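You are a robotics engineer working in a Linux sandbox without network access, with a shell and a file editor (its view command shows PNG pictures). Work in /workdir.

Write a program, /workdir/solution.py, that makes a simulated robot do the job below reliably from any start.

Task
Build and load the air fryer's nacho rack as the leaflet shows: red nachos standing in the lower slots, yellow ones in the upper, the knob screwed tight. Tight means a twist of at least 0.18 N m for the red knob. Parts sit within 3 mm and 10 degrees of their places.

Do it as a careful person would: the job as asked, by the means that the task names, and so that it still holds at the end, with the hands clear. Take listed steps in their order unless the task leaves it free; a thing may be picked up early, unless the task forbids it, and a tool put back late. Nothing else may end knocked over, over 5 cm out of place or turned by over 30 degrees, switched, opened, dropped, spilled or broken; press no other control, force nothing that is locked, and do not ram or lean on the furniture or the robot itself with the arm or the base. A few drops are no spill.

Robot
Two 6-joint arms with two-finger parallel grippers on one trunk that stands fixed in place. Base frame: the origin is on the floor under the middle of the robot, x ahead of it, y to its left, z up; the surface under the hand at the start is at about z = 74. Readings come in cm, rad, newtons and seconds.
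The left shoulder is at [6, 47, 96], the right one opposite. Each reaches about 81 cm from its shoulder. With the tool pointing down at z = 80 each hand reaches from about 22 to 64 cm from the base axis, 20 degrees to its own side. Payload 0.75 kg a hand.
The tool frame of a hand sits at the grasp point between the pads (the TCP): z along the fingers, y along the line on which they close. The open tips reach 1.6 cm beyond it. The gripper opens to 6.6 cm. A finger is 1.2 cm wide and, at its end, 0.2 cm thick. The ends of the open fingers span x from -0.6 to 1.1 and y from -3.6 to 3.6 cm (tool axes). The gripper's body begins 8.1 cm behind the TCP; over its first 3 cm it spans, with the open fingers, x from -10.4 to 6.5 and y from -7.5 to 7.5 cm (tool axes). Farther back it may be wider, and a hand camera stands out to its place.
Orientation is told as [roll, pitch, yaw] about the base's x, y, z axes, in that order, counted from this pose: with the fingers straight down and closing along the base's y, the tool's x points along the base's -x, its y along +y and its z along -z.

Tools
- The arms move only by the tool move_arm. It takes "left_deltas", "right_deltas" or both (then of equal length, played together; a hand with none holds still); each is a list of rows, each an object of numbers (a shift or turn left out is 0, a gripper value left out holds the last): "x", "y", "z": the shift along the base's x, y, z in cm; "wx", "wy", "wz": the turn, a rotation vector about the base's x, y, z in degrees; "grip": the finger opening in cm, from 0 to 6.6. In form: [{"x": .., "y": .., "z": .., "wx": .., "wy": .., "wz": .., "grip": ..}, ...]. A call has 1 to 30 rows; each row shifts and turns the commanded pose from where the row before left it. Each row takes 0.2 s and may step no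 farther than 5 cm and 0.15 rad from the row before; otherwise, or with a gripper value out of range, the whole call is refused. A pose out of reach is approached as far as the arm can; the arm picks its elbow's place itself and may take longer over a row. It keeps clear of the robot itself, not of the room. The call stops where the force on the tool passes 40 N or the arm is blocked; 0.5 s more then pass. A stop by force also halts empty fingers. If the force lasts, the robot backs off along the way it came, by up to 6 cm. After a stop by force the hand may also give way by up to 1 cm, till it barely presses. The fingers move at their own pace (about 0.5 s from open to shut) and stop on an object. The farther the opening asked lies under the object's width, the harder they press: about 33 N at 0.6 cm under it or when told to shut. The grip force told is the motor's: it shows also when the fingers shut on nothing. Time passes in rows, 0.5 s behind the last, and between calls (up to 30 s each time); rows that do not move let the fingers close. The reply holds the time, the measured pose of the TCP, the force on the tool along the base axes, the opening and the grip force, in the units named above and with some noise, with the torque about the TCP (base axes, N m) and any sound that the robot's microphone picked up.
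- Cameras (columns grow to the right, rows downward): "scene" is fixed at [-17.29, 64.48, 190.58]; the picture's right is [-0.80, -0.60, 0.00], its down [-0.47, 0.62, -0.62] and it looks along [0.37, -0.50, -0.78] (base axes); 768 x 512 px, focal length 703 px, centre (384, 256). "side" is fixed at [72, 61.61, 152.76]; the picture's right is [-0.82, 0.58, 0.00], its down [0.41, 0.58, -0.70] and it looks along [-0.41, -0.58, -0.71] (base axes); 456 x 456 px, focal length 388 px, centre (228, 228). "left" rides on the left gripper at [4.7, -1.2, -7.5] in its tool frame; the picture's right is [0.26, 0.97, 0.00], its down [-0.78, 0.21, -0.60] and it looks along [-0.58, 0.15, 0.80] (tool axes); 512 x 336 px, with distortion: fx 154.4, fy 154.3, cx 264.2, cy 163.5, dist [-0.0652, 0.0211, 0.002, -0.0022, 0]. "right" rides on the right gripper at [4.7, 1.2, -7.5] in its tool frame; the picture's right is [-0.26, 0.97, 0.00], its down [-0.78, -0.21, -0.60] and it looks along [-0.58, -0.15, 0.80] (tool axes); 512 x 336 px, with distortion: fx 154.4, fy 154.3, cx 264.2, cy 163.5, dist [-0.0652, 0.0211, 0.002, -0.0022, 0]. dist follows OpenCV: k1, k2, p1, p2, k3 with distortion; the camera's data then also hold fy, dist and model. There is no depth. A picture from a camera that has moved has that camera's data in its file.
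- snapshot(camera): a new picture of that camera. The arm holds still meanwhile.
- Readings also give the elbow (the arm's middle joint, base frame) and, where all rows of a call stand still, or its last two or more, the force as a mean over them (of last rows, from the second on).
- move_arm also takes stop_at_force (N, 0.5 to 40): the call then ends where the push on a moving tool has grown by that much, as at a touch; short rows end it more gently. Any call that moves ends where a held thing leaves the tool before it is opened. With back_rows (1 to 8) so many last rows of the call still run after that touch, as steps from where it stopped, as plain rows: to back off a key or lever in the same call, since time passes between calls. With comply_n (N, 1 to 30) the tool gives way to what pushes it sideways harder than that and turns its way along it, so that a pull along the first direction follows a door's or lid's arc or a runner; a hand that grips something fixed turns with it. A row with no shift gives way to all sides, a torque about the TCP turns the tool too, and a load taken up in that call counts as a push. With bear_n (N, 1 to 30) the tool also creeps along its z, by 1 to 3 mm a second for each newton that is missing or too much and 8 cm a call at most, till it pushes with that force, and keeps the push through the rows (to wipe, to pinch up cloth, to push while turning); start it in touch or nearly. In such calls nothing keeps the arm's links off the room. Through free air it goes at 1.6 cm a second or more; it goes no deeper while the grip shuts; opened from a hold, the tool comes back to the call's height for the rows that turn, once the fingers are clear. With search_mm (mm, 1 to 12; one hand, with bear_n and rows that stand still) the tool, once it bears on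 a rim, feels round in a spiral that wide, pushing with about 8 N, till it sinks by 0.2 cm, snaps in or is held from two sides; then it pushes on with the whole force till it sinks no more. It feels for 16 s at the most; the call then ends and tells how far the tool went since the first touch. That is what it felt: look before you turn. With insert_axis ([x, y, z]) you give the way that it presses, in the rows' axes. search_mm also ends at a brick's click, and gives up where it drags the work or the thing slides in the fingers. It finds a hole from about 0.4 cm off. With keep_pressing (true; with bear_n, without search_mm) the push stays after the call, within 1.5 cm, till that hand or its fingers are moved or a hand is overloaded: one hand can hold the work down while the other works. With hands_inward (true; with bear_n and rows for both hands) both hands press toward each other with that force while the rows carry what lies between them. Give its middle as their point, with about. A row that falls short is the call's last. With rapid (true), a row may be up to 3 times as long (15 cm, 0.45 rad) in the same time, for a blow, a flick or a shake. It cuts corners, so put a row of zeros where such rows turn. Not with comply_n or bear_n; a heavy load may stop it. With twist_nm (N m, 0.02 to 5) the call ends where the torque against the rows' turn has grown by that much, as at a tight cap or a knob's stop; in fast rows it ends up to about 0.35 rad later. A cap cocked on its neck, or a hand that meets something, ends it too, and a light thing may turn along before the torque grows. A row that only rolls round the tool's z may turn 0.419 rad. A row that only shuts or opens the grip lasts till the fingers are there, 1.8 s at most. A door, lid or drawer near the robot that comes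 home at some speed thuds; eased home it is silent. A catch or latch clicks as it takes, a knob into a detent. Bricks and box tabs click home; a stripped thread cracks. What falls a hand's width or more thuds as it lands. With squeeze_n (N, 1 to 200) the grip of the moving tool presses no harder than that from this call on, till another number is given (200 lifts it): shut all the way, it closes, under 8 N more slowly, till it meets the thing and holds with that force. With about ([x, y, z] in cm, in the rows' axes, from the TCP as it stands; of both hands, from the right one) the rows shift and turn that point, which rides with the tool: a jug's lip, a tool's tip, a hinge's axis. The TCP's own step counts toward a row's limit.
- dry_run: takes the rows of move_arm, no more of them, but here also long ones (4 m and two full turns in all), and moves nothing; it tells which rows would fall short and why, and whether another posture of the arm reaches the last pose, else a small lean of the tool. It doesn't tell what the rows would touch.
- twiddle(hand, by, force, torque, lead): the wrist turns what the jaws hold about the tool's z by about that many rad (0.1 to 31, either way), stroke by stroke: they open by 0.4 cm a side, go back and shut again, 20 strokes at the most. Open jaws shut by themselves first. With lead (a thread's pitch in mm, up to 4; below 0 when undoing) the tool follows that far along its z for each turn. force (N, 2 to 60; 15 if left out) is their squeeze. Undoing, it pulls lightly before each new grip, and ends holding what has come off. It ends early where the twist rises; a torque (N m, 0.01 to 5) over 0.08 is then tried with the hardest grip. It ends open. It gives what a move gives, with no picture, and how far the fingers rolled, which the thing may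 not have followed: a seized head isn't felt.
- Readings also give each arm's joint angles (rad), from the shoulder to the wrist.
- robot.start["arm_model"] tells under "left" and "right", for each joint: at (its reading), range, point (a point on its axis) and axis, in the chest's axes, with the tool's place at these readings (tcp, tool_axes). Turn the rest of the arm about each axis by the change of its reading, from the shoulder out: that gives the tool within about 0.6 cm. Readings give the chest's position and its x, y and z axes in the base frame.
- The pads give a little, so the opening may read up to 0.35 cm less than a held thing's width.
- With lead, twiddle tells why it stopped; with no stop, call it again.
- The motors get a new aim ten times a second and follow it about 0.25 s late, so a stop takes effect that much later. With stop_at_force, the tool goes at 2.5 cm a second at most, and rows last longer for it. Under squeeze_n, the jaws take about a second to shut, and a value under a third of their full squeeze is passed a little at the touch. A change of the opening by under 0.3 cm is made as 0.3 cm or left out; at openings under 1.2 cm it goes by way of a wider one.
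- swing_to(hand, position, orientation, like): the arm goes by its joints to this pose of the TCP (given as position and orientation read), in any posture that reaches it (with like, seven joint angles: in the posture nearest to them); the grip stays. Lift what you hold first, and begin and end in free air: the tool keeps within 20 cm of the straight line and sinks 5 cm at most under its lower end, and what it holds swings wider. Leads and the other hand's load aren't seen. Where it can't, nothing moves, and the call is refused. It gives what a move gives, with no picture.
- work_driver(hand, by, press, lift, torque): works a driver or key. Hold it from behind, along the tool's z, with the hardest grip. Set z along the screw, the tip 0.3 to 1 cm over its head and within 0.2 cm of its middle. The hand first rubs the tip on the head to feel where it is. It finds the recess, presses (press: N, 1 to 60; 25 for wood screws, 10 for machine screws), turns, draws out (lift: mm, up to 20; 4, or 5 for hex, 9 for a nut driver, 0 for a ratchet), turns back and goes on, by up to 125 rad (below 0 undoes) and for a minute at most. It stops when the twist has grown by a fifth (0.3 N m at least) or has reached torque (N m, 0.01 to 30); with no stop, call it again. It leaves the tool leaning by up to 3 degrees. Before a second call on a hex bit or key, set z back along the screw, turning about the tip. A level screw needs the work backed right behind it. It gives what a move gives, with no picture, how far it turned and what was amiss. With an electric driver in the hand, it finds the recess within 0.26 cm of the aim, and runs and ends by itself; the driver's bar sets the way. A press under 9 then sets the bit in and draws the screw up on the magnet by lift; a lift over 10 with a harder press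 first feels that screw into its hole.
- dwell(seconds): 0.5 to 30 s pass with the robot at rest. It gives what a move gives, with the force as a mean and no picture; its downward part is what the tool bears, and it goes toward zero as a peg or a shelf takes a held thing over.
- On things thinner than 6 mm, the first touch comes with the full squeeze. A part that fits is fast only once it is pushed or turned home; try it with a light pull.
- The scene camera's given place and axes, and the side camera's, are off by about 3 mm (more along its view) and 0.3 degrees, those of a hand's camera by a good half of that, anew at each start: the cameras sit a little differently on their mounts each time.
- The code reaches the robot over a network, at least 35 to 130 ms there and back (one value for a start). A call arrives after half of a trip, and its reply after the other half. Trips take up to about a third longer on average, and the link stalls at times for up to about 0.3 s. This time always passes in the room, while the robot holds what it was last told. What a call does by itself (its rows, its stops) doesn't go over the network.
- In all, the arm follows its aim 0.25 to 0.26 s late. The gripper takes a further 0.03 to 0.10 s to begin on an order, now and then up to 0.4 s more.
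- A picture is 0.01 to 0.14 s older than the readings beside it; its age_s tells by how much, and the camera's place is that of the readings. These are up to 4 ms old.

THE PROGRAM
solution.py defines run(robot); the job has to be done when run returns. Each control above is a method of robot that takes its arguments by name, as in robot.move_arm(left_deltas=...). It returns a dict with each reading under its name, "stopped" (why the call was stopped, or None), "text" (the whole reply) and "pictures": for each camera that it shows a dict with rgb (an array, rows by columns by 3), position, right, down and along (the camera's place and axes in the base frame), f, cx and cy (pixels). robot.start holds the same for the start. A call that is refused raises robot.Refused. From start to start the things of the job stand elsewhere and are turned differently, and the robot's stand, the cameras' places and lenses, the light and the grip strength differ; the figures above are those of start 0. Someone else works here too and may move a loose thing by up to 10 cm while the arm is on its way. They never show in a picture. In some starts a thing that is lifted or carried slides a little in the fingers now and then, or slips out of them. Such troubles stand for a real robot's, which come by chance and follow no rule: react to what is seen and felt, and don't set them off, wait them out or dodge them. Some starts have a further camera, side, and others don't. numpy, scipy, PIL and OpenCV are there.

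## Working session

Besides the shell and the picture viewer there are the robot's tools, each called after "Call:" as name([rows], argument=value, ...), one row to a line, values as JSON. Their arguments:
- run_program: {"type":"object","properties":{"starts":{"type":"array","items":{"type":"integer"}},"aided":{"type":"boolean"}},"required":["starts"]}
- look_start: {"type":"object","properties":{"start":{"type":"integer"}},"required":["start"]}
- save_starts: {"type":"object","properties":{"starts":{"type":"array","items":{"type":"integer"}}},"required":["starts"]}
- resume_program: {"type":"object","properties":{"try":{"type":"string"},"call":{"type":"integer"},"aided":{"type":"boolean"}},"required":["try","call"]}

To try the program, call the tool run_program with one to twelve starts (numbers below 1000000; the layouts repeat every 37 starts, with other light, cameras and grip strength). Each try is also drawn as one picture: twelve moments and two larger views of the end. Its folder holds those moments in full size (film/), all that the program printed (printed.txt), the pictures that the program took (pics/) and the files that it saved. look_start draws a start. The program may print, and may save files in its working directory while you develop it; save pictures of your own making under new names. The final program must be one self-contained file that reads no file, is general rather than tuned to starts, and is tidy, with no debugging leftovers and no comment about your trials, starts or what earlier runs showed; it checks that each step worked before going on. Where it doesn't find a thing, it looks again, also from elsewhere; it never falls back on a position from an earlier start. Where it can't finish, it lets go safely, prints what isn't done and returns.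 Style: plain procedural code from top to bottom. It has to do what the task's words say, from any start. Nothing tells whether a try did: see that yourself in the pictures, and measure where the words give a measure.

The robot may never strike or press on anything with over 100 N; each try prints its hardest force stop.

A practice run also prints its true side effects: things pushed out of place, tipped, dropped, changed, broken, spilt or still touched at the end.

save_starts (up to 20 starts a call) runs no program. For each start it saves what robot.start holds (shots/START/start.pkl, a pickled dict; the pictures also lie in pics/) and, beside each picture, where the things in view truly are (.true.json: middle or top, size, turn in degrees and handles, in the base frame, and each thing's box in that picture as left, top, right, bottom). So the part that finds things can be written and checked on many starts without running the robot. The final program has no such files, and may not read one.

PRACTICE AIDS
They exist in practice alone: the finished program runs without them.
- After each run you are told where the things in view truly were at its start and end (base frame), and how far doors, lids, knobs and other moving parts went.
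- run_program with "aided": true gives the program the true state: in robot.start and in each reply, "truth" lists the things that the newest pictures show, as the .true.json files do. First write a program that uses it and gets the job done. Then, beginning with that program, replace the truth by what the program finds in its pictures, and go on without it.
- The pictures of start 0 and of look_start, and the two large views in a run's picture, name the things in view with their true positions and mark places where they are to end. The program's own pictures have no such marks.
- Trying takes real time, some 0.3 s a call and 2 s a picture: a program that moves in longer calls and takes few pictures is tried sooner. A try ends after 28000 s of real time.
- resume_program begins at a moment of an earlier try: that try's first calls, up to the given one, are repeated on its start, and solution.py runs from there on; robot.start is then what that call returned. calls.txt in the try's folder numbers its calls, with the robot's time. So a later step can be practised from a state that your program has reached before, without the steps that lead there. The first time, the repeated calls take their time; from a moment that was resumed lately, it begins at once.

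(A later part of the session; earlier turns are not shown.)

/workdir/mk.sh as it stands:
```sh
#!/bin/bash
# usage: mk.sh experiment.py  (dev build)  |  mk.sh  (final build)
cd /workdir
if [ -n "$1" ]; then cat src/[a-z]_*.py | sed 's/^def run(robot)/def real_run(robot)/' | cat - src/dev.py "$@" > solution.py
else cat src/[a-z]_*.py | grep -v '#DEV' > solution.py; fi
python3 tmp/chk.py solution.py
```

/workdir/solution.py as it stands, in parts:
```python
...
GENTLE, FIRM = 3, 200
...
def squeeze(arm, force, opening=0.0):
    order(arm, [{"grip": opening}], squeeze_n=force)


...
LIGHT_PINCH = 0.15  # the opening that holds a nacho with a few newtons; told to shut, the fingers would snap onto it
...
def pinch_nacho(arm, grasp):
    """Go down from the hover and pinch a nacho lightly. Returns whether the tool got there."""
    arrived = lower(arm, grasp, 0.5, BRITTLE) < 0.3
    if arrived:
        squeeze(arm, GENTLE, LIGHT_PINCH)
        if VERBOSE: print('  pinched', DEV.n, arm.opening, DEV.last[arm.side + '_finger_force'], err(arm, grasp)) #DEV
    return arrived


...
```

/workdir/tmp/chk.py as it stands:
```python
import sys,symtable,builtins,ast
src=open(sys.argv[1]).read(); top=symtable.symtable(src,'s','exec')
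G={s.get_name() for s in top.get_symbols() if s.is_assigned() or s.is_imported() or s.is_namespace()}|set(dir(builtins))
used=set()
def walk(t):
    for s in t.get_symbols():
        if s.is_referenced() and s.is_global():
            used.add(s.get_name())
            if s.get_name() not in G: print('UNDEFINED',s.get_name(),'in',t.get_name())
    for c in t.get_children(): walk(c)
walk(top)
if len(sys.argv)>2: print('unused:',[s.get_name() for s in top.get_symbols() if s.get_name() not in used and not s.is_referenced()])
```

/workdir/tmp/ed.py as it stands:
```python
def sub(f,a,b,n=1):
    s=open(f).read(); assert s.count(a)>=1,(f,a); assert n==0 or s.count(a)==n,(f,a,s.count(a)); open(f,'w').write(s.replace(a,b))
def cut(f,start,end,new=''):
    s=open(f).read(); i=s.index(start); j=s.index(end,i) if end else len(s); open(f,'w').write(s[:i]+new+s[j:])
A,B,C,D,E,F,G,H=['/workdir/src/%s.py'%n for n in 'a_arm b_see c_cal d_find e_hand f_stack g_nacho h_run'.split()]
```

```bash
cd /workdir; for d in runs/061_start*; do echo $d; grep -c wiggle $d/out.txt; grep -n "wiggle" $d/out.txt | cut -c1-140; done; cat src/dev.py
```

```text
runs/061_start261
1
930:wiggle 848 0.12 [ 0.7  0.4  7.7  0.7 -0.5 -0.1] [ 7.2 10.7 16.5]
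runs/061_start265
0
runs/061_start269
0
runs/061_start270
0
runs/061_start273
1
890:wiggle 865 0.12 [ 0.7 -1.1  6.6 -0.1 -0.7  0.1] [ 11.  -14.4  14.8]
runs/061_start276
1
278:wiggle 180 0.12 [ 0.7 -0.8  8.8 -0.2 -0.1  0.3] [-2.9  3.7  5.3]
runs/061_start279
1
211:wiggle 121 0.12 [-0.7  0.6 10.5  0.2  0.   0.1] [-14.4 -13.6   2.6]
runs/061_start280
4
300:wiggle 222 0.12 [ 0.9 -0.3  7.3  0.  -0.3 -0.2] [-14.1 -24.5   0.6]
301:wiggle 223 0.2 [ 1.3  3.1 14.   0.5 -0.5 -0.4] [-11.7 -18.5  -3.2]
302:wiggle 224 0.3 [ 0.7  3.2 12.6  0.5 -0.4 -0.4] [-13.4 -21.9  -2.2]
303:wiggle 225 0.4 [ 1.1  2.5  9.1  0.3 -0.3 -0.3] [-13.5 -19.9  -0.3]
runs/061_start283
0
runs/061_start284
3
197:wiggle 108 0.12 [ 1.  -1.7 10.1 -0.5 -0.2  0.1] [ 2.1 -1.8  4.5]
204:wiggle 117 0.12 [ 0.3 -0.3 66.8 -0.7 -0.4  0.5] [-0.8 -0.3 13. ]
931:wiggle 901 0.12 [ 0.1 -0.1  4.9 -0.3 -0.1  0. ] [ 2.2 -2.6 17.7]
runs/061_start287
0
runs/061_start288
0
# ---- development wrapper (never part of the final program)
import pickle, base64, zlib, time
np.set_printoptions(precision=2, suppress=True, linewidth=160)
VERBOSE = False
DEV = SimpleNamespace(drives=[], n=0, log=[], moves=[], marks={}, last=None, truth=None)
class Spy:
    def __init__(s, robot): s._r = robot; s.Refused = robot.Refused; s.start = robot.start
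    def __getattr__(s, name):
        f = getattr(s._r, name)
        def call(**kw):
            out = f(**kw); DEV.n += 1
            if name == 'snapshot':
                DEV.truth = out.get('truth')
                import sys
                fr = sys._getframe(1); tag = []
                while fr and len(tag) < 4: tag.append(fr.f_code.co_name); fr = fr.f_back
                arm = [a for a in job.arms if a.side == kw['camera']]
                DEV.log.append(dict(n=DEV.n, cam=kw['camera'], pic=dict(out['pictures'][kw['camera']]), truth=out.get('truth'), tag='<'.join(tag[1:]),
                                    job=freeze(('robot', 'floor'))))
            else:
                DEV.last = out
                import sys
                fr = sys._getframe(1); tag = []
                while fr and len(tag) < 7: tag.append(fr.f_code.co_name); fr = fr.f_back
                o = {k: v for k, v in out.items() if k not in ('pictures', 'truth')}; o['tag'] = '<'.join(tag)
                T = out.get('truth'); T = T['things'] if isinstance(T, dict) else T
                o['T'] = [(t['name'], t['centre'], t['yaw'], t['tilt']) for t in T or []]
                DEV.moves.append((DEV.n, name, kw, o))
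            return out
        return call
def freeze(skip):
    keep = [getattr(a, 'views', None) for a in job.arms]
    for a in job.arms: a.views = None
    out = pickle.dumps({k: v for k, v in vars(job).items() if k not in skip})
    for a, v in zip(job.arms, keep): a.views = v
    return out
def mark(name):
    f = job.floor; small = SimpleNamespace(points=f.points[0, 0], edge=(f.edge * 4).clip(0, 100).astype(np.int8), room=(f.room * 4).clip(-100, 100).astype(np.int8), n=len(f.points))
    DEV.marks[name] = (DEV.n, base64.b64encode(zlib.compress(pickle.dumps((freeze(('robot', 'floor')), small)))).decode())
    print('MARK', name, DEV.n, 't', DEV.last and DEV.last['clock'])
def restore(robot, n, blob):
    state, f = pickle.loads(zlib.decompress(base64.b64decode(blob))); vars(job).update(pickle.loads(state)); job.robot = robot; DEV.n = n
    half = (f.n - 1) / 2 * CELL; job.floor = SimpleNamespace(points=grid(f.points + half, half, CELL, job.table), edge=f.edge / 4, room=f.room / 4)
def dump():
    open("out.txt", "w").write("\n".join(OUT) + "\n")
    pickle.dump(DEV.log, open('log.pkl', 'wb')); pickle.dump(DEV.moves, open('mov.pkl', 'wb')); pickle.dump(DEV.marks, open('marks.pkl', 'wb'))
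    pickle.dump(DEV.drives, open('drives.pkl', 'wb'))
    if hasattr(DEV, 'extra'): pickle.dump(DEV.extra, open('extra.pkl', 'wb'))
def err(arm, pose):
    e = gap(pose, where(arm)); return np.r_[e[:3] * 10, e[3:] / DEG].round(1)
def six(p): return np.r_[p[:3, 3], turn_of(turn(z=-yaw_of(p)) @ p)[:2] / DEG, yaw_of(p) / DEG]
import builtins
OUT = []
def print(*a):
    line = " ".join(str(x) for x in a); OUT.append(line)
    if line.startswith(("UNFIN", "DROP", "STOP", "!")): builtins.print(line[:160])
def run(robot):
    try: experiment(Spy(robot))
    except Unfinished as e: print("UNFINISHED", e)
    finally: dump()
def truth(name):
    T = DEV.truth['things'] if isinstance(DEV.truth, dict) else DEV.truth
    return [t for t in T or [] if name in t['name']]
def brief(reply): return ' | '.join(l for l in reply['text'].split('\n') if not l.startswith(('left', 'right', 'chest', 'clock', 'stops so')))
def true_radii():
    R = truth('rack'); N = truth('nacho')
    if not R: return ''
    top = max(R, key=lambda t: t['centre'][2]) if job.tier.foot > 5 else min(R, key=lambda t: apart(t['centre'], job.tier.pose[:3, 3]))
    out = [None] * 8
    for t in N:
        if apart(t['centre'], top['centre']) < 9 and 0 < t['centre'][2] - top['centre'][2] < 3:
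            out[int(round((bearing(top['centre'], t['centre']) - yaw_of(job.tier.pose)) / (45 * DEG))) % 8] = round(float(apart(t['centre'], top['centre'])) - 5.3, 2)
    return out
```

```bash
cd /workdir; sed -n 878,900p runs/061_start273/out.txt; echo; sed -n 920,938p runs/061_start261/out.txt; echo; sed -n 921,938p runs/061_start284/out.txt; echo; sed -n 285,315p runs/061_start280/out.txt
```

```text
  refit knob [ 40.05   4.74  84.6    1.2    1.5  -29.97] 0.43 12
  in hand [-0.04 -0.07  0.01  0.2  -0.26 -1.1 ] 0.8620689655172413
  refit rack [40.07  4.81 80.76  0.05  0.24 57.6 ] 0.67 171
  lower 857 0.2 [-0.2 -0.4  9.2  0.2  0.1 -0. ] [-14.   15.9  -2. ] 2.69
  lower 858 0.5 [-0.7  0.6  1.2  0.1  0.  -0.1] [ 5.2 -6.5  4. ] 2.69
  lower 859 0.12 [ 0.3 -1.3  2.8 -0.4 -0.1 -0.1] [-14.1  16.3  -1.4] 2.69
  lower 860 0.2 [-0.5  2.4 -2.   0.5  0.1  0.1] [ 3.9 -6.   5. ] 2.69
  lower 861 -0.2 [ 0.1  0.  -0.1  0.  -0.   0.2] [-11.5  14.3   0.7] 2.69
  lower 862 0.25 [ 0.9 -1.2  7.5 -0.3 -0.2 -0.2] [-0.1 -0.1  4. ] 2.69
  lower 863 0.25 [ 0.9 -1.1  6.6 -0.3 -0.2 -0.2] [  9.8 -13.   13.6] 2.69
  lower 864 0.25 [ 0.8 -1.1  6.6 -0.3 -0.2 -0.2] [  8.9 -11.   12.2] 2.69
  lower 865 0.25 [ 0.7 -1.1  6.6 -0.1 -0.7  0.1] [ 11.  -14.4  14.8] 2.69
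wiggle 865 0.12 [ 0.7 -1.1  6.6 -0.1 -0.7  0.1] [ 11.  -14.4  14.8]
knob rests [-3.3  0.6  0.1  0.7  0.2  0.1]
stroke 872 q5 2.56 [  39.67    4.76   83.36    0.      0.   -161.57] over seat 0.5 moved 0.31 tilt 1.2 0.08 2.65 False
  refit knob [  39.92    4.74   83.34    0.05    0.07 -160.64] 0.79 38
  lower 882 0.6 [ 0.6  0.1  5.8  0.  -0.1  0. ] [ 2.7 -2.4  4.6] 4.64
  lower 883 0.58 [ 0.8 -0.7  0.3 -0.  -0.2 -0.1] [ 2.8 -3.6  5.3] 4.64
  lower 884 0.03 [-2.1  1.1 -3.3  0.3  0.5  0. ] [ 2.1 -2.3  3. ] 4.64
  lower 885 -0.33 [ 1.  -0.1 -3.1 -0.1 -0.3 -0.1] [-3.   4.1  2.3] 4.64
  took 2.89 [-0.3 -0.5 -2.   0.2 -0.1  0.2]
stroke 890 q5 2.55 [ 39.97   4.86  83.17   0.     0.   -63.64] over seat 0.31 moved 0.22 tilt 0.5 0.13 2.65 True
above -0.22

  in hand [-0.02  0.08  0.11 -0.02 -0.01  0.32] 0.7407407407407407
  refit rack [34.49 -3.26 80.85  0.15  0.27  1.99] 0.69 165
  lower 841 0.5 [-0.3 -1.1  9.5 -0.4  0.4 -0.1] [ -9.3 -16.1  -0.5] 2.65
  lower 842 0.5 [ 0.6  1.4  5.7  0.2 -0.3  0. ] [3.5 3.5 4.5] 2.65
  lower 843 0.2 [-0.6  1.1  2.9  0.3 -0.   0.2] [-3.9 -6.2  0.9] 2.65
  lower 844 0.2 [ 1.3 -0.7  1.4 -0.1 -0.3 -0.1] [-0.5 -1.9  4.2] 2.65
  lower 845 0.14 [ 0.4 -0.5 -0.5 -0.2  0.  -0.3] [-3.6 -7.6  3. ] 2.65
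  lower 846 0.25 [ 0.4 -0.3  7.7 -0.2  0.  -0.1] [ 6.2  7.3 13. ] 2.65
  lower 847 0.25 [1.  0.5 7.6 0.2 0.  0.3] [ 8.   9.4 15. ] 2.65
  lower 848 0.25 [ 0.7  0.4  7.7  0.7 -0.5 -0.1] [ 7.2 10.7 16.5] 2.65
wiggle 848 0.12 [ 0.7  0.4  7.7  0.7 -0.5 -0.1] [ 7.2 10.7 16.5]
  lower 851 0.1 [ 0.  0.  1. -0.  0. -0.] [ 3.4  5.5 14. ] 2.65
  lower 852 0.1 [ 0.1 -0.   1.   0.1 -0.1 -0. ] [ 4.3  7.  17.3] 2.65
  lower 853 0.1 [ 0.  0.  1. -0.  0.  0.] [ 3.5  6.2 16.6] 2.65
  lower 854 0.1 [ 0.   0.1  1.  -0.   0.   0. ] [ 2.   3.5 16.9] 2.65
  lower 855 0.1 [-0.  -0.   1.  -0.1 -0.1  0. ] [ 2.3  2.8 18.9] 2.65
  lower 856 0.1 [ 0.  0.  1. -0.  0. -0.] [ 1.7  2.6 17.6] 2.65
knob rests [-1.8  0.8  1.   0.3 -0.2 -0.4]
stroke 861 q5 2.55 [  34.17   -3.29   83.45    0.      0.   -173.2 ] over seat 0.5 moved 0.14 tilt 0.6 0.02 2.65 True

  refit rack [32.6   5.24 80.87 -0.3   0.01  6.44] 0.69 177
  lower 893 0.2 [-0.4  0.8 19.1  0.4  0.1  0. ] [ 2.8 -3.5  2.9] 2.58
  lower 894 0.5 [-0.1 -0.3 15.6 -0.  -0.1 -0. ] [ 2.5 -3.3  3.6] 2.58
  lower 895 0.5 [-0.5  0.3  9.8 -0.  -0.1 -0.2] [ 1.7 -4.8  4.4] 2.58
  lower 896 0.5 [-0.2  0.   3.7 -0.2  0.4  0.2] [ 1.3 -3.8  4.1] 2.58
  lower 897 0.37 [ 0.4  1.2 -2.8  0.7 -0.  -0.3] [-4.1  7.   1.8] 2.58
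  lower 898 -0.28 [-0.5 -0.2 -2.9  0.2  0.2  0.1] [-0.9  2.1  5.7] 2.58
  lower 899 0.25 [-0.1 -0.1  5.3  0.2  0.2  0.1] [ 0.  -0.3  9.1] 2.58
  lower 900 0.25 [ 0.  -0.1  5.  -0.1 -0.1  0. ] [ 3.3 -5.8 14.1] 2.58
  lower 901 0.25 [ 0.1 -0.1  4.9 -0.3 -0.1  0. ] [ 2.2 -2.6 17.7] 2.58
wiggle 901 0.12 [ 0.1 -0.1  4.9 -0.3 -0.1  0. ] [ 2.2 -2.6 17.7]
knob rests [-0.4  0.7  0.  -0.1  0.2 -0.4]
stroke 907 q5 2.55 [  32.76    5.41   83.42    0.      0.   -154.29] over seat 0.45 moved 0.25 tilt 0.3 0.02 2.56 True
above -0.39
stroke 916 q5 2.55 [ 32.58   5.35  83.26   0.     0.   -63.56] over seat 0.29 moved 0.11 tilt 0.6 -0.02 2.54 True
above -0.37
stroke 925 q5 2.54 [32.64  5.36 83.08  0.    0.   26.9 ] over seat 0.11 moved 0.18 tilt 0.9 -0.02 2.52 True
above -0.06

  refit riser [37.    2.18 85.   -1.38 -0.18 11.08] 0.92 34
  refit riser [37.01  2.2  84.92 -2.24  1.   11.1 ] 0.87 33
  refit riser [37.32  2.54 83.78  1.09 -0.57 11.08] 0.57 20
  in hand [-0.   -0.1  -0.04 -0.48 -0.84 -0.  ] 0.918918918918919
  refit rack [37.33  2.08 74.97 -0.09 -0.07  0.4 ] 0.85 252
  lower 213 0.2 [ 0.1 -0.5  5.3 -0.6  0.6 -0.2] [-2.1 -2.3  3.6] 2.6
  lower 214 0.5 [ 1.6  0.6  1.7 -0.3  0.2  0.1] [3.7 4.1 4.6] 2.6
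  lower 215 0.17 [-0.7 -2.  -6.2 -0.8  0.5  0.2] [6.7 8.7 2.7] 2.6
  lower 216 -0.62 [-0.3  0.6 -6.5 -0.4  0.  -0.3] [4.3 6.3 2.2] 2.6
  lower 217 0.4 [ 0.2 -0.6  3.9 -0.1  0.6  0.1] [6.5 9.7 2.9] 2.6
  lower 218 0.39 [ 0.9 -1.9 -1.3 -0.3 -0.   0.3] [6.4 9.8 1.3] 2.6
  lower 219 -0.13 [-0.6  0.4 -0.4 -0.1 -0.1 -0.1] [-10.8 -17.   -1.6] 2.6
  lower 220 0.3 [ 0.5 -0.8  7.   0.2  0.1 -0.2] [5.8 8.8 1.6] 2.6
  lower 221 0.3 [ 0.8 -0.7  7.5  0.2  0.  -0. ] [-14.6 -22.   -2.3] 2.6
  lower 222 0.3 [ 0.9 -0.3  7.3  0.  -0.3 -0.2] [-14.1 -24.5   0.6] 2.6
wiggle 222 0.12 [ 0.9 -0.3  7.3  0.  -0.3 -0.2] [-14.1 -24.5   0.6]
wiggle 223 0.2 [ 1.3  3.1 14.   0.5 -0.5 -0.4] [-11.7 -18.5  -3.2]
wiggle 224 0.3 [ 0.7  3.2 12.6  0.5 -0.4 -0.4] [-13.4 -21.9  -2.2]
wiggle 225 0.4 [ 1.1  2.5  9.1  0.3 -0.3 -0.3] [-13.5 -19.9  -0.3]
  refit riser [ 33.61 -18.42  76.67  -1.02  -0.82  -0.06] 0.95 37
  refit riser [ 33.61 -18.42  76.62  -1.82   0.08  -0.06] 0.97 38
  refit riser [ 33.91 -18.1   75.64   0.07  -0.93  -0.04] 0.55 21
  in hand [-0.18 -0.17  0.2  -1.25  0.45  0.  ] 0.9487179487179487
  lower 230 0.5 [-0.6 -1.9 22.6 -0.3  0.  -0.1] [-7.8 -8.6  0.7] 2.6
  lower 231 0.5 [-0.   0.4 17.1 -0.3  0.1  0.3] [-7.7 -7.8  3.4] 2.6
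  lower 232 0.5 [ 1.5  1.7 14.   0.3 -0.5 -0.1] [2.3 3.1 4.2] 2.6
  lower 233 0.2 [-0.7 -0.1 11.5  0.1  0.  -0.1] [0.4 1.5 2.7] 2.6
  lower 234 0.5 [-0.5 -2.2  6.7 -0.5  0.2  0. ] [-8.2 -8.   3.8] 2.6
  lower 235 0.2 [ 0.   1.2  5.4  0.1 -0.1 -0. ] [-5.2 -6.8  4.3] 2.6
  lower 236 0.5 [ 0.8  2.7  3.   0.6 -0.3  0.2] [1.6 2.3 8.7] 2.6
  lower 237 0.2 [ 0.4  0.3  2.6  0.1 -0.1 -0.1] [-2.1  0.6  7.4] 2.6
```

```bash
cd /workdir; ls -ld --time-style=full-iso runs/058* runs/059* runs/060* runs/061* | awk '{print $6,$7,$9}'; ls runs/061_start273; ls -l --time-style=full-iso tmp/full.py solution.py; nproc; ls tmp/*.py | tr '\n' ' '; cat tmp/full.py
```

```text
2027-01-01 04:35:59.582949190 runs/058_start255
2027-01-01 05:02:41.855016771 runs/059_start259
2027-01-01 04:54:14.642995377 runs/059_start261
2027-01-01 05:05:01.215022649 runs/059_start262
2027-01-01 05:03:44.095019396 runs/059_start264
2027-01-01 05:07:20.343028517 runs/059_start265
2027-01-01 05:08:25.995031286 runs/059_start269
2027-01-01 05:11:18.611038567 runs/059_start270
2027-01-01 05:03:35.635019039 runs/059_start272
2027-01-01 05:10:33.427036661 runs/059_start273
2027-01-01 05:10:56.655037641 runs/059_start275
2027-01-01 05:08:40.251031887 runs/059_start276
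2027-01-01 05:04:38.691021699 runs/059_start277
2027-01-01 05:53:37.203145640 runs/060_start273
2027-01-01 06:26:02.079227672 runs/061_start261
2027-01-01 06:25:57.791227491 runs/061_start265
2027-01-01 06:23:26.715221119 runs/061_start269
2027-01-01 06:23:08.695842777 runs/061_start270
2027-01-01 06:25:21.875225976 runs/061_start273
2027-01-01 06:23:25.927221086 runs/061_start276
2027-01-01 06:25:49.847227156 runs/061_start279
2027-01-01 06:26:05.587227820 runs/061_start280
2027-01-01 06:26:28.755228797 runs/061_start283
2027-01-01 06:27:17.935230871 runs/061_start284
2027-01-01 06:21:42.451216721 runs/061_start287
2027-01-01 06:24:56.783224918 runs/061_start288
calls.txt
drives.pkl
film
film.png
log.pkl
marks.pkl
mov.pkl
out.txt
pics
printed.txt
solution.py
-rw-r--r-- 1 agent agent 94053 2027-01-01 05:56:36.907153220 +0000 solution.py
-rw-r--r-- 1 agent agent   189 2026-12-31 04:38:46.819556537 +0000 tmp/full.py
2
tmp/an1.py tmp/an10.py tmp/an2.py tmp/an3.py tmp/an4.py tmp/an5.py tmp/an6.py tmp/an7.py tmp/an8.py tmp/an9.py tmp/blob.py tmp/cam.py tmp/chk.py tmp/e1.py tmp/e100.py tmp/e110.py tmp/e111.py tmp/e112.py tmp/e113.py tmp/e2.py tmp/e3.py tmp/e4.py tmp/e40.py tmp/e5.py tmp/e6.py tmp/e7.py tmp/e8.py tmp/e90.py tmp/e91.py tmp/e92.py tmp/e93.py tmp/ed.py tmp/fr.py tmp/fr2.py tmp/full.py tmp/judge.py tmp/kin.py tmp/kin_part.py tmp/lay.py tmp/lib.py tmp/mj.py tmp/mont.py tmp/mv.py tmp/p1.py tmp/p2.py tmp/p3.py tmp/p4.py tmp/p5.py tmp/p6.py tmp/p7.py tmp/plt.py tmp/q1.py tmp/res.py tmp/rk.py tmp/t1.py tmp/t10.py tmp/t11.py tmp/t12.py tmp/t13.py tmp/t14.py tmp/t15.py tmp/t16.py tmp/t17.py tmp/t18.py tmp/t19.py tmp/t2.py tmp/t20.py tmp/t3.py tmp/t30.py tmp/t31.py tmp/t32.py tmp/t33.py tmp/t34.py tmp/t35.py tmp/t36.py tmp/t37.py tmp/t38.py tmp/t39.py tmp/t4.py tmp/t40.py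 tmp/t41.py tmp/t42.py tmp/t43.py tmp/t44.py tmp/t45.py tmp/t46.py tmp/t47.py tmp/t48.py tmp/t49.py tmp/t5.py tmp/t50.py tmp/t6.py tmp/t7.py tmp/t8.py tmp/t9.py tmp/ts.py tmp/u1.py tmp/u2.py tmp/u3.py tmp/u4.py tmp/u5.py tmp/u6.py tmp/v1.py tmp/v2.py tmp/v3.py tmp/v4.py tmp/v5.py tmp/v6.py def experiment(robot):
    global VERBOSE
    VERBOSE = True
    try: real_run(robot)
    except Exception:
        import traceback; print('! CRASH', DEV.n); print(traceback.format_exc())
```

```bash
cd /workdir/tmp; cp -r ../src src_ctx15; python3 - <<'E'
from ed import *
sub(G, """    if arrived:
        squeeze(arm, GENTLE, LIGHT_PINCH)
""", """    if arrived:
        for opening in (0.8, LIGHT_PINCH):
            squeeze(arm, FIRM, opening)
""")
E
cd ..; ./mk.sh; python3 tmp/chk.py solution.py x; wc solution.py; grep -n "DEV\|VERBOSE\|mark(" solution.py; awk 'length>120' solution.py; python3 -c "import solution"; cat tmp/e113.py | head -50
```

```text
unused: ['run']
 1973 11218 85276 solution.py
def tr(name, near):
    T = DEV.last.get('truth'); T = T['things'] if isinstance(T, dict) else T
    return [(t['centre'], t['yaw'], t['tilt']) for t in T or [] if name in t['name'] and apart(t['centre'], near) < 1.5]
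def experiment(robot):
    restore(robot, N0, BLOB); take(robot.start)
    for a in job.arms: a.wanted = a.q
    arm = [a for a in job.arms if a.side == job.main.side][0]; job.main = arm
    stand = arm.stand
    k = [k for k in range(8) if stand.load[k]][0]
    grip = slot_grip(arm, stand, k, 0)[1]
    open_to(arm, stand.opening); look_at_slot(arm, stand, k, grip)
    grasp = slot_pose(stand, k) @ grip; P = grasp[:3, 3]
    lower(arm, grasp, 0.5, BRITTLE)
    def g(v, **o):
        t = DEV.last['clock']; order(arm, [{'grip': v}], **o)
        print('! grip', v, o, 'opening', arm.opening, 'force', DEV.last[arm.side + '_finger_force'], 'dt %.1f' % (DEV.last['clock'] - t), where(arm)[:3, 3], tr('nacho', P))
    order(arm, [{'grip': 2.4}], squeeze_n=200)
    for v in (0.4, 0.3, 0.25, 0.2, 0.15, 0.1, 0.05):
        g(v); g(2.4)
    g(0.8); g(0.15)
    glide(arm, shift(z=1.0) @ where(arm), speed=5.0, rest=1); print('! lifted', where(arm)[:3, 3], tr('nacho', P))
    g(0.0)
    g(0.0, squeeze_n=200)
    lower(arm, grasp, 0.5, BRITTLE); g(2.4)
    g(0.15, squeeze_n=3); g(2.4); g(0.05, squeeze_n=3)
    glide(arm, shift(z=1.0) @ where(arm), speed=5.0, rest=1); print('! lifted', where(arm)[:3, 3], tr('nacho', P))
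    g(0.05, squeeze_n=200)
    lower(arm, grasp, 0.5, BRITTLE); g(2.4); g(0.3); g(0.0, squeeze_n=3); g(0.0, squeeze_n=200); g(2.4)
```

```bash
cd /workdir; cat src/b_see.py src/c_cal.py
```

```text
# ---------------------------------------------------------------- pictures

UNSEEN, BLUE, WOOD, RED, DARK, GREY = range(6)
CELL = 0.4
TABLE_COLOUR = np.array([128.0, 147.0, 168.0])
FINGER = np.array([(x, y, z) for x, z, thick in ((0.75, 1.7, 0.4), (-0.7, 1.7, 0.4), (1.1, -0.5, 1.2), (1.7, -3.0, 3.4),
                                                  (2.2, -6.0, 3.6), (-2.2, -6.5, 3.6)) for y in (-0.03, thick)])


def camera_pose(picture):
    pose = shift(*picture["position"])
    pose[:3, :3] = Rotation.from_matrix(np.array([picture[k] for k in ("right", "down", "along")]).T).as_matrix()
    return pose


def project(view, points):
    local = apply(inv(view.pose), points)
    depth = np.maximum(local[..., 2], 0.05)
    x, y = np.clip(local[..., 0] / depth, -3, 3), np.clip(local[..., 1] / depth, -3, 3)
    k1, k2, p1, p2, k3 = view.dist
    r = x * x + y * y
    g = 1 + r * (k1 + r * (k2 + r * k3))
    x, y = x * g + 2 * p1 * x * y + p2 * (r + 2 * x * x), y * g + p1 * (r + 2 * y * y) + 2 * p2 * x * y
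    return np.stack([x, y], -1) * view.focal + view.centre


def outline(view, body, spacing=2.5):
    """Points round the silhouette of a convex body, and the silhouette's direction at each."""
    local = apply(inv(view.pose), body)
    flat = local[:, :2] / np.maximum(local[:, 2:], 0.05)
    corners = body[cv2.convexHull(flat.astype(np.float32), returnPoints=False).ravel()]
    sides = np.roll(corners, -1, 0) - corners
    pixels = project(view, corners)
    run = np.r_[0, np.cumsum(np.linalg.norm(np.roll(pixels, -1, 0) - pixels, axis=1) + 1e-9)]
    count = int(np.clip(run[-1] / spacing, 20, 240))
    at = np.interp((np.arange(count) + 0.5) / count * run[-1], run, np.arange(len(run)))
    k = at.astype(int)
    return corners[k] + sides[k] * (at - k)[:, None], sides[k] / np.linalg.norm(sides[k], axis=1)[:, None]


def cover(view, body):
    """The pixels that a convex body hides."""
    mask = np.zeros(view.rgb.shape[:2], np.uint8)
    cv2.fillPoly(mask, [np.rint(project(view, outline(view, body)[0])).astype(np.int32)], 1)
    return mask > 0


def grow(mask, cells):
    size = 2 * cells + 1
    return cv2.dilate(mask.astype(np.uint8), cv2.getStructuringElement(cv2.MORPH_ELLIPSE, (size, size))) > 0


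def table_tint(picture):
    """The gains that give the table, the bluest large thing in the picture, its usual colour."""
    rgb = cv2.GaussianBlur(np.asarray(picture["rgb"], np.float32), (0, 0), 2).reshape(-1, 3)
    rgb = rgb[rgb[:, 1] > 85]
    blueness = np.log(rgb[:, 2] + 1) - np.log(rgb[:, 0] + 1)
    return TABLE_COLOUR / np.median(rgb[blueness > np.percentile(blueness, 96) - 0.1], 0)


def make_view(arm, picture):
    """A picture of a hand's camera, with balanced colours and the camera's true pose."""
    rgb = np.asarray(picture["rgb"])
    view = SimpleNamespace(rgb=(rgb * arm.tint).astype(np.float32), dist=picture.get("dist", np.zeros(5)),
                           focal=np.array([picture["f"], picture.get("fy", picture["f"])]),
                           centre=np.array([picture["cx"], picture["cy"]]) - 0.5,
                           q=inverse(arm, camera_pose(picture) @ inv(arm.mount)))
    view.tool = forward(arm, view.q + arm.offsets)
    view.pose = view.tool @ arm.lens
    fingers = [cover(view, apply(view.tool, (FINGER + (0, arm.opening / 2, 0)) * (1, side, 1))) for side in (-1, 1)]
    view.clear = ~grow(fingers[0] | fingers[1], 2)
    return view


def look(arm):
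    return make_view(arm, job.robot.snapshot(camera=arm.side)["pictures"][arm.side])


def labels(view):
    """The kind of colour of each pixel."""
    r, g, b = np.moveaxis(cv2.GaussianBlur(view.rgb, (0, 0), 0.7), 2, 0)
    warm = r - b > 12 + 0.2 * r
    return np.select([~view.clear, warm & (r > 1.75 * g), warm, g < 80, b - r > 8 + 0.09 * g, g < 95],
                     [UNSEEN, RED, WOOD, DARK, BLUE, DARK], GREY).astype(np.uint8)


def sample(view, image, points):
    """The image's values at points of the room; NaN where the camera does not see them."""
    pixels = project(view, points).astype(np.float32)
    values = cv2.remap(np.where(view.clear, image, np.nan).astype(np.float32), pixels[..., 0], pixels[..., 1],
                       cv2.INTER_LINEAR, borderValue=np.nan)
    return np.where(apply(inv(view.pose), points)[..., 2] > 0.5, values, np.nan)


def grid(middle, half, cell, z):
    steps = np.arange(-round(half / cell), round(half / cell) + 1) * cell
    return np.stack(np.broadcast_arrays(middle[0] + steps[:, None], middle[1] + steps, z), -1)


def find_edges(view, image, bodies, width):
    """Where the image rises most steeply on the way out of each body, near its silhouette."""
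    points, along = map(np.concatenate, zip(*[outline(view, body) for body in bodies]))
    pixels = project(view, points)
    normals = (project(view, points + 0.01 * along) - pixels)[:, ::-1] * (1, -1)
    normals /= np.linalg.norm(normals, axis=1)[:, None] + 1e-12
    steps = np.arange(-width - 1.5, width + 1.51, 0.25)
    probes = pixels[:, None] + normals[:, None] * steps[:, None]
    profile = map_coordinates(image, [probes[..., 1], probes[..., 0]], order=1, cval=np.nan)
    seen = np.isfinite(profile).all(1)
    rise = np.nan_to_num(profile[:, 8:] - profile[:, :-8])
    steps = steps[4:-4]
    k = 2 + (rise * np.exp(-0.3 * (steps / width) ** 2))[:, 2:-2].argmax(1)
    before, peak, after = (rise[np.arange(len(k)), k + d] for d in (-2, 0, 2))
    found = seen & (peak > 7) & (peak >= np.maximum(before, after))
    offset = steps[k] + 0.25 * (before - after) / np.minimum(before - 2 * peak + after, -1e-6)
    return points[found], (pixels + normals * offset[:, None])[found], normals[found], seen.sum()


def fit(views, paint, bodies, pose, spread, widths=(6, 3, 2, 1.5)):
    """Fit a thing's pose to its edges in the views.

    paint(view) gives an image that is lower inside the bodies than outside, NaN where it must not
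    be used. spread says how far the pose may be off, along and about the thing's own axes.
    Returns the pose, the share of the visible outline that lies on edges, and how many points do.
    """
    images = [np.where(view.clear, gaussian_filter(paint(view), 0.6), np.nan) for view in views]
    spread, change = np.array(spread, float), np.zeros(6)
    for width in widths:
        now = pose @ nudge(change * spread)
        edges = [find_edges(view, image, [apply(now, body) for body in bodies], width)
                 for view, image in zip(views, images)]

        def misses(x):
            moved = pose @ nudge(x * spread) @ inv(now)
            return np.concatenate([((project(view, apply(moved, points)) - pixels) * normals).sum(1)
                                   for view, (points, pixels, normals, _) in zip(views, edges)])

        for _ in range(5):
            miss = misses(change)
            slope = np.array([misses(change + 1e-4 * e) - miss for e in np.eye(6)]).T / 1e-4
            weight = 1 / (1 + (miss / (0.25 * width)) ** 2) / (0.5 * width) ** 2
            change -= np.linalg.solve(slope.T * weight @ slope + np.eye(6), slope.T @ (weight * miss) + change)
    good = int((abs(misses(change)) < 0.7).sum())
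    return pose @ nudge(change * spread), good / max(sum(edge[3] for edge in edges), 1), good


def ring(radius, z, count=40, x=0.0, y=0.0):
    angles = np.arange(count) * 2 * np.pi / count
    return np.c_[x + radius * np.cos(angles), y + radius * np.sin(angles), np.full(count, z)]


def top_view(views, middle, half, z):
    """Colour kinds on a level plane, each cell taken from the camera most nearly above it."""
    points = grid(middle, half, CELL, z)
    kinds, nearest = np.zeros(points.shape[:2], np.uint8), np.full(points.shape[:2], np.inf)
    for view in views:
        pixels = project(view, points).astype(np.float32)
        seen = cv2.remap(labels(view), pixels[..., 0], pixels[..., 1], cv2.INTER_NEAREST)
        distance = apart(points.T, view.pose[:3, 3]).T
        better = (seen != UNSEEN) & (distance < nearest) & (apply(inv(view.pose), points)[..., 2] > 0.5)
        kinds[better], nearest[better] = seen[better], distance[better]
    return points, kinds


def stand_out(kinds, wanted, outside):
    """For each cell, how well a shape there has the wanted colours and bare table round it.

    outside holds the distance from the shape's rim for the cells round its middle, below 0 within it.
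    """
    means = []
    for part, mask in ((outside < 0, np.isin(kinds, wanted)), ((outside > 0.3) & (outside < 2), kinds > BLUE)):
        kernel = (part / part.sum()).astype(np.float32)
        share, total = (cv2.filter2D(m.astype(np.float32), -1, kernel, borderType=cv2.BORDER_CONSTANT)
                        for m in (kinds != UNSEEN, mask))
        means.append(np.where(share > 0.35, total / np.maximum(share, 0.35), np.nan))
    return np.nan_to_num(means[0] - 0.7 * means[1])


def find_discs(views, colours, radius, z, near, within):
    """The places near a point where a disc of those colours stands out from the table, best first."""
    points, kinds = top_view(views, near, within + radius + 2, z)
    score = stand_out(kinds, colours, np.hypot(*grid((0, 0), radius + 2, CELL, 0).T[:2]) - radius)
    score *= apart(points.T, near).T <= within
    found = []
    while score.max() > 0.33 and len(found) < 30:
        found.append(points[np.unravel_index(score.argmax(), score.shape)])
        score *= apart(points.T, found[-1]).T > radius + 2
    return found


# ---------------------------------------------------------------- the racks

PLATE = 0.27
HOLE_PLACES = [(r * np.cos(a), r * np.sin(a), size) for r, size in ((6.8, 0.733), (4.8, 0.575))
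               for a in (22.5 + 45 * np.arange(8)) * DEG]
HOLES = [ring(size, PLATE, 16, x, y) for x, y, size in HOLE_PLACES]


def rack_paint(view):
    return view.rgb[..., 0]


def match_holes(view, pose, within, degrees=22.5):
    """The shift and turn in its plane that best lay a rack's holes on dark spots."""
    cell = 0.15
    points = grid((0, 0), within + 7.5, cell, PLATE)
    image = sample(view, np.log(rack_paint(view) + 20), apply(pose, points))
    seen = np.isfinite(image)

    def blur(size):
        return gaussian_filter(np.nan_to_num(image), size / cell) / (gaussian_filter(seen * 1.0, size / cell) + 1e-6)

    spots = gaussian_filter(np.clip(blur(0.75) - blur(0.3), -0.1, 0.1) * seen, 0.2 / cell)
    middle, span = len(points) // 2, int(within / cell)
    best = (-np.inf, pose)
    for yaw in np.arange(-degrees, degrees, 1.5) * DEG:
        cells = middle + np.rint(apply(turn(z=yaw), HOLE_PLACES)[:, :2] / cell).astype(int)
        score = sum(spots[i - span:i + span + 1, j - span:j + span + 1] for i, j in cells)
        i, j = np.unravel_index(score.argmax(), score.shape)
        if score[i, j] > best[0]:
            best = score[i, j], pose @ placed((i - span) * cell, (j - span) * cell, 0, yaw)
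    return best[1]


def see_rack_freely(view, near):
    """A rack on the table as a camera of unknown tilt sees it, or None."""
    for middle in find_discs([view], [GREY], 8.4, job.table + 0.5, near, 13)[:2]:
        guess = match_holes(view, shift(middle[0], middle[1], job.table), 1.2)
        for yaw in (0, 22.5 * DEG):
            pose, share, count = fit([view], rack_paint, HOLES, guess @ turn(z=yaw), (1, 1, 1, 0.08, 0.08, 0.05),
                                     (4, 3, 2, 1.5))
            if share > 0.55 and count > 50:
                return pose
    return None


def solve_calibration(arm, sights):
    """Fit the joints' offsets and the camera's seat so that all views show the rack in one place."""
    last = forward(arm, sights[-1][0] + arm.offsets) @ arm.lens @ sights[-1][1]
    doubt = np.r_[0.012, 0.015, 0.015, 0.06, 0.06, 0.06, [0.15] * 3, [0.004] * 3, 5, 5, 0.1, 1]

    def rack(x):
        return placed(last[0, 3] + x[12], last[1, 3] + x[13], job.table + x[14], yaw_of(last) + x[15])

    def errors(x):
        rows = np.array([gap(rack(x), forward(arm, q + x[:6]) @ arm.mount @ nudge(x[6:12]) @ seen)
                         for q, seen in sights])
        rows[:, 5] = wrap(rows[:, 5], 45 * DEG)
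        return rows / (0.04, 0.04, 0.05, 0.004, 0.004, 0.002)

    x = doubt * least_squares(lambda u: np.r_[errors(u * doubt).ravel(), u], np.r_[arm.offsets, [0] * 10] / doubt,
                              loss="soft_l1", f_scale=2).x
    arm.offsets, arm.lens = x[:6], arm.mount @ nudge(x[6:12])
    return rack(x), abs(errors(x)).max()


def vantage(arm, target, distance, yaw=None, lean=0.0):
    """A pose within reach from which the camera sees the target, clear of the fingers."""
    facing = bearing(arm.shoulder, target)
    yaw = facing if yaw is None else yaw
    back = shift(0.22 * distance - 4.7, 0, 7.5 - distance)
    outward = abs(wrap(yaw - facing)) < 40 * DEG
    while outward and lean < 45 * DEG and not reaches(arm, tool_at(target, yaw, lean) @ back):
        lean += 2 * DEG
    pose = tool_at(target, yaw, lean) @ back
    while not reaches(arm, pose):
        pose = shift(*-0.5 * heading(facing)) @ pose
    return pose


CALIBRATION_VIEWS = ((0, 0, 24), (45, 0, 20), (85, 28, 19), (95, 0, 16), (15, 0, 15), (-40, 0, 18), (-85, 28, 19),
                     (-95, 0, 21), (-10, 0, 19))


def calibrate(arm, rack):
    """Look at a rack from many sides, to learn where the hand truly is. Returns the rack's pose."""
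    sights = []
    for k in range(3 * len(CALIBRATION_VIEWS)):
        yaw, lean, distance = CALIBRATION_VIEWS[k % len(CALIBRATION_VIEWS)]
        middle = rack[:3, 3]
        travel(arm, vantage(arm, middle, distance, bearing(arm.shoulder, middle) + yaw * DEG, lean * DEG), 6.0, rest=1)
        view = look(arm)
        seen = see_rack_freely(view, middle)
        if seen is None:
            continue
        sights.append((view.q, inv(view.pose) @ seen))
        rack, worst = solve_calibration(arm, sights)
        if worst > 2.5: print('cal', k, six(seen), worst) #DEV
        while worst > 6 and len(sights) > 1:
            sights.pop(0)
            rack, worst = solve_calibration(arm, sights)
        if len(sights) == len(CALIBRATION_VIEWS):
            return rack
    return None
```

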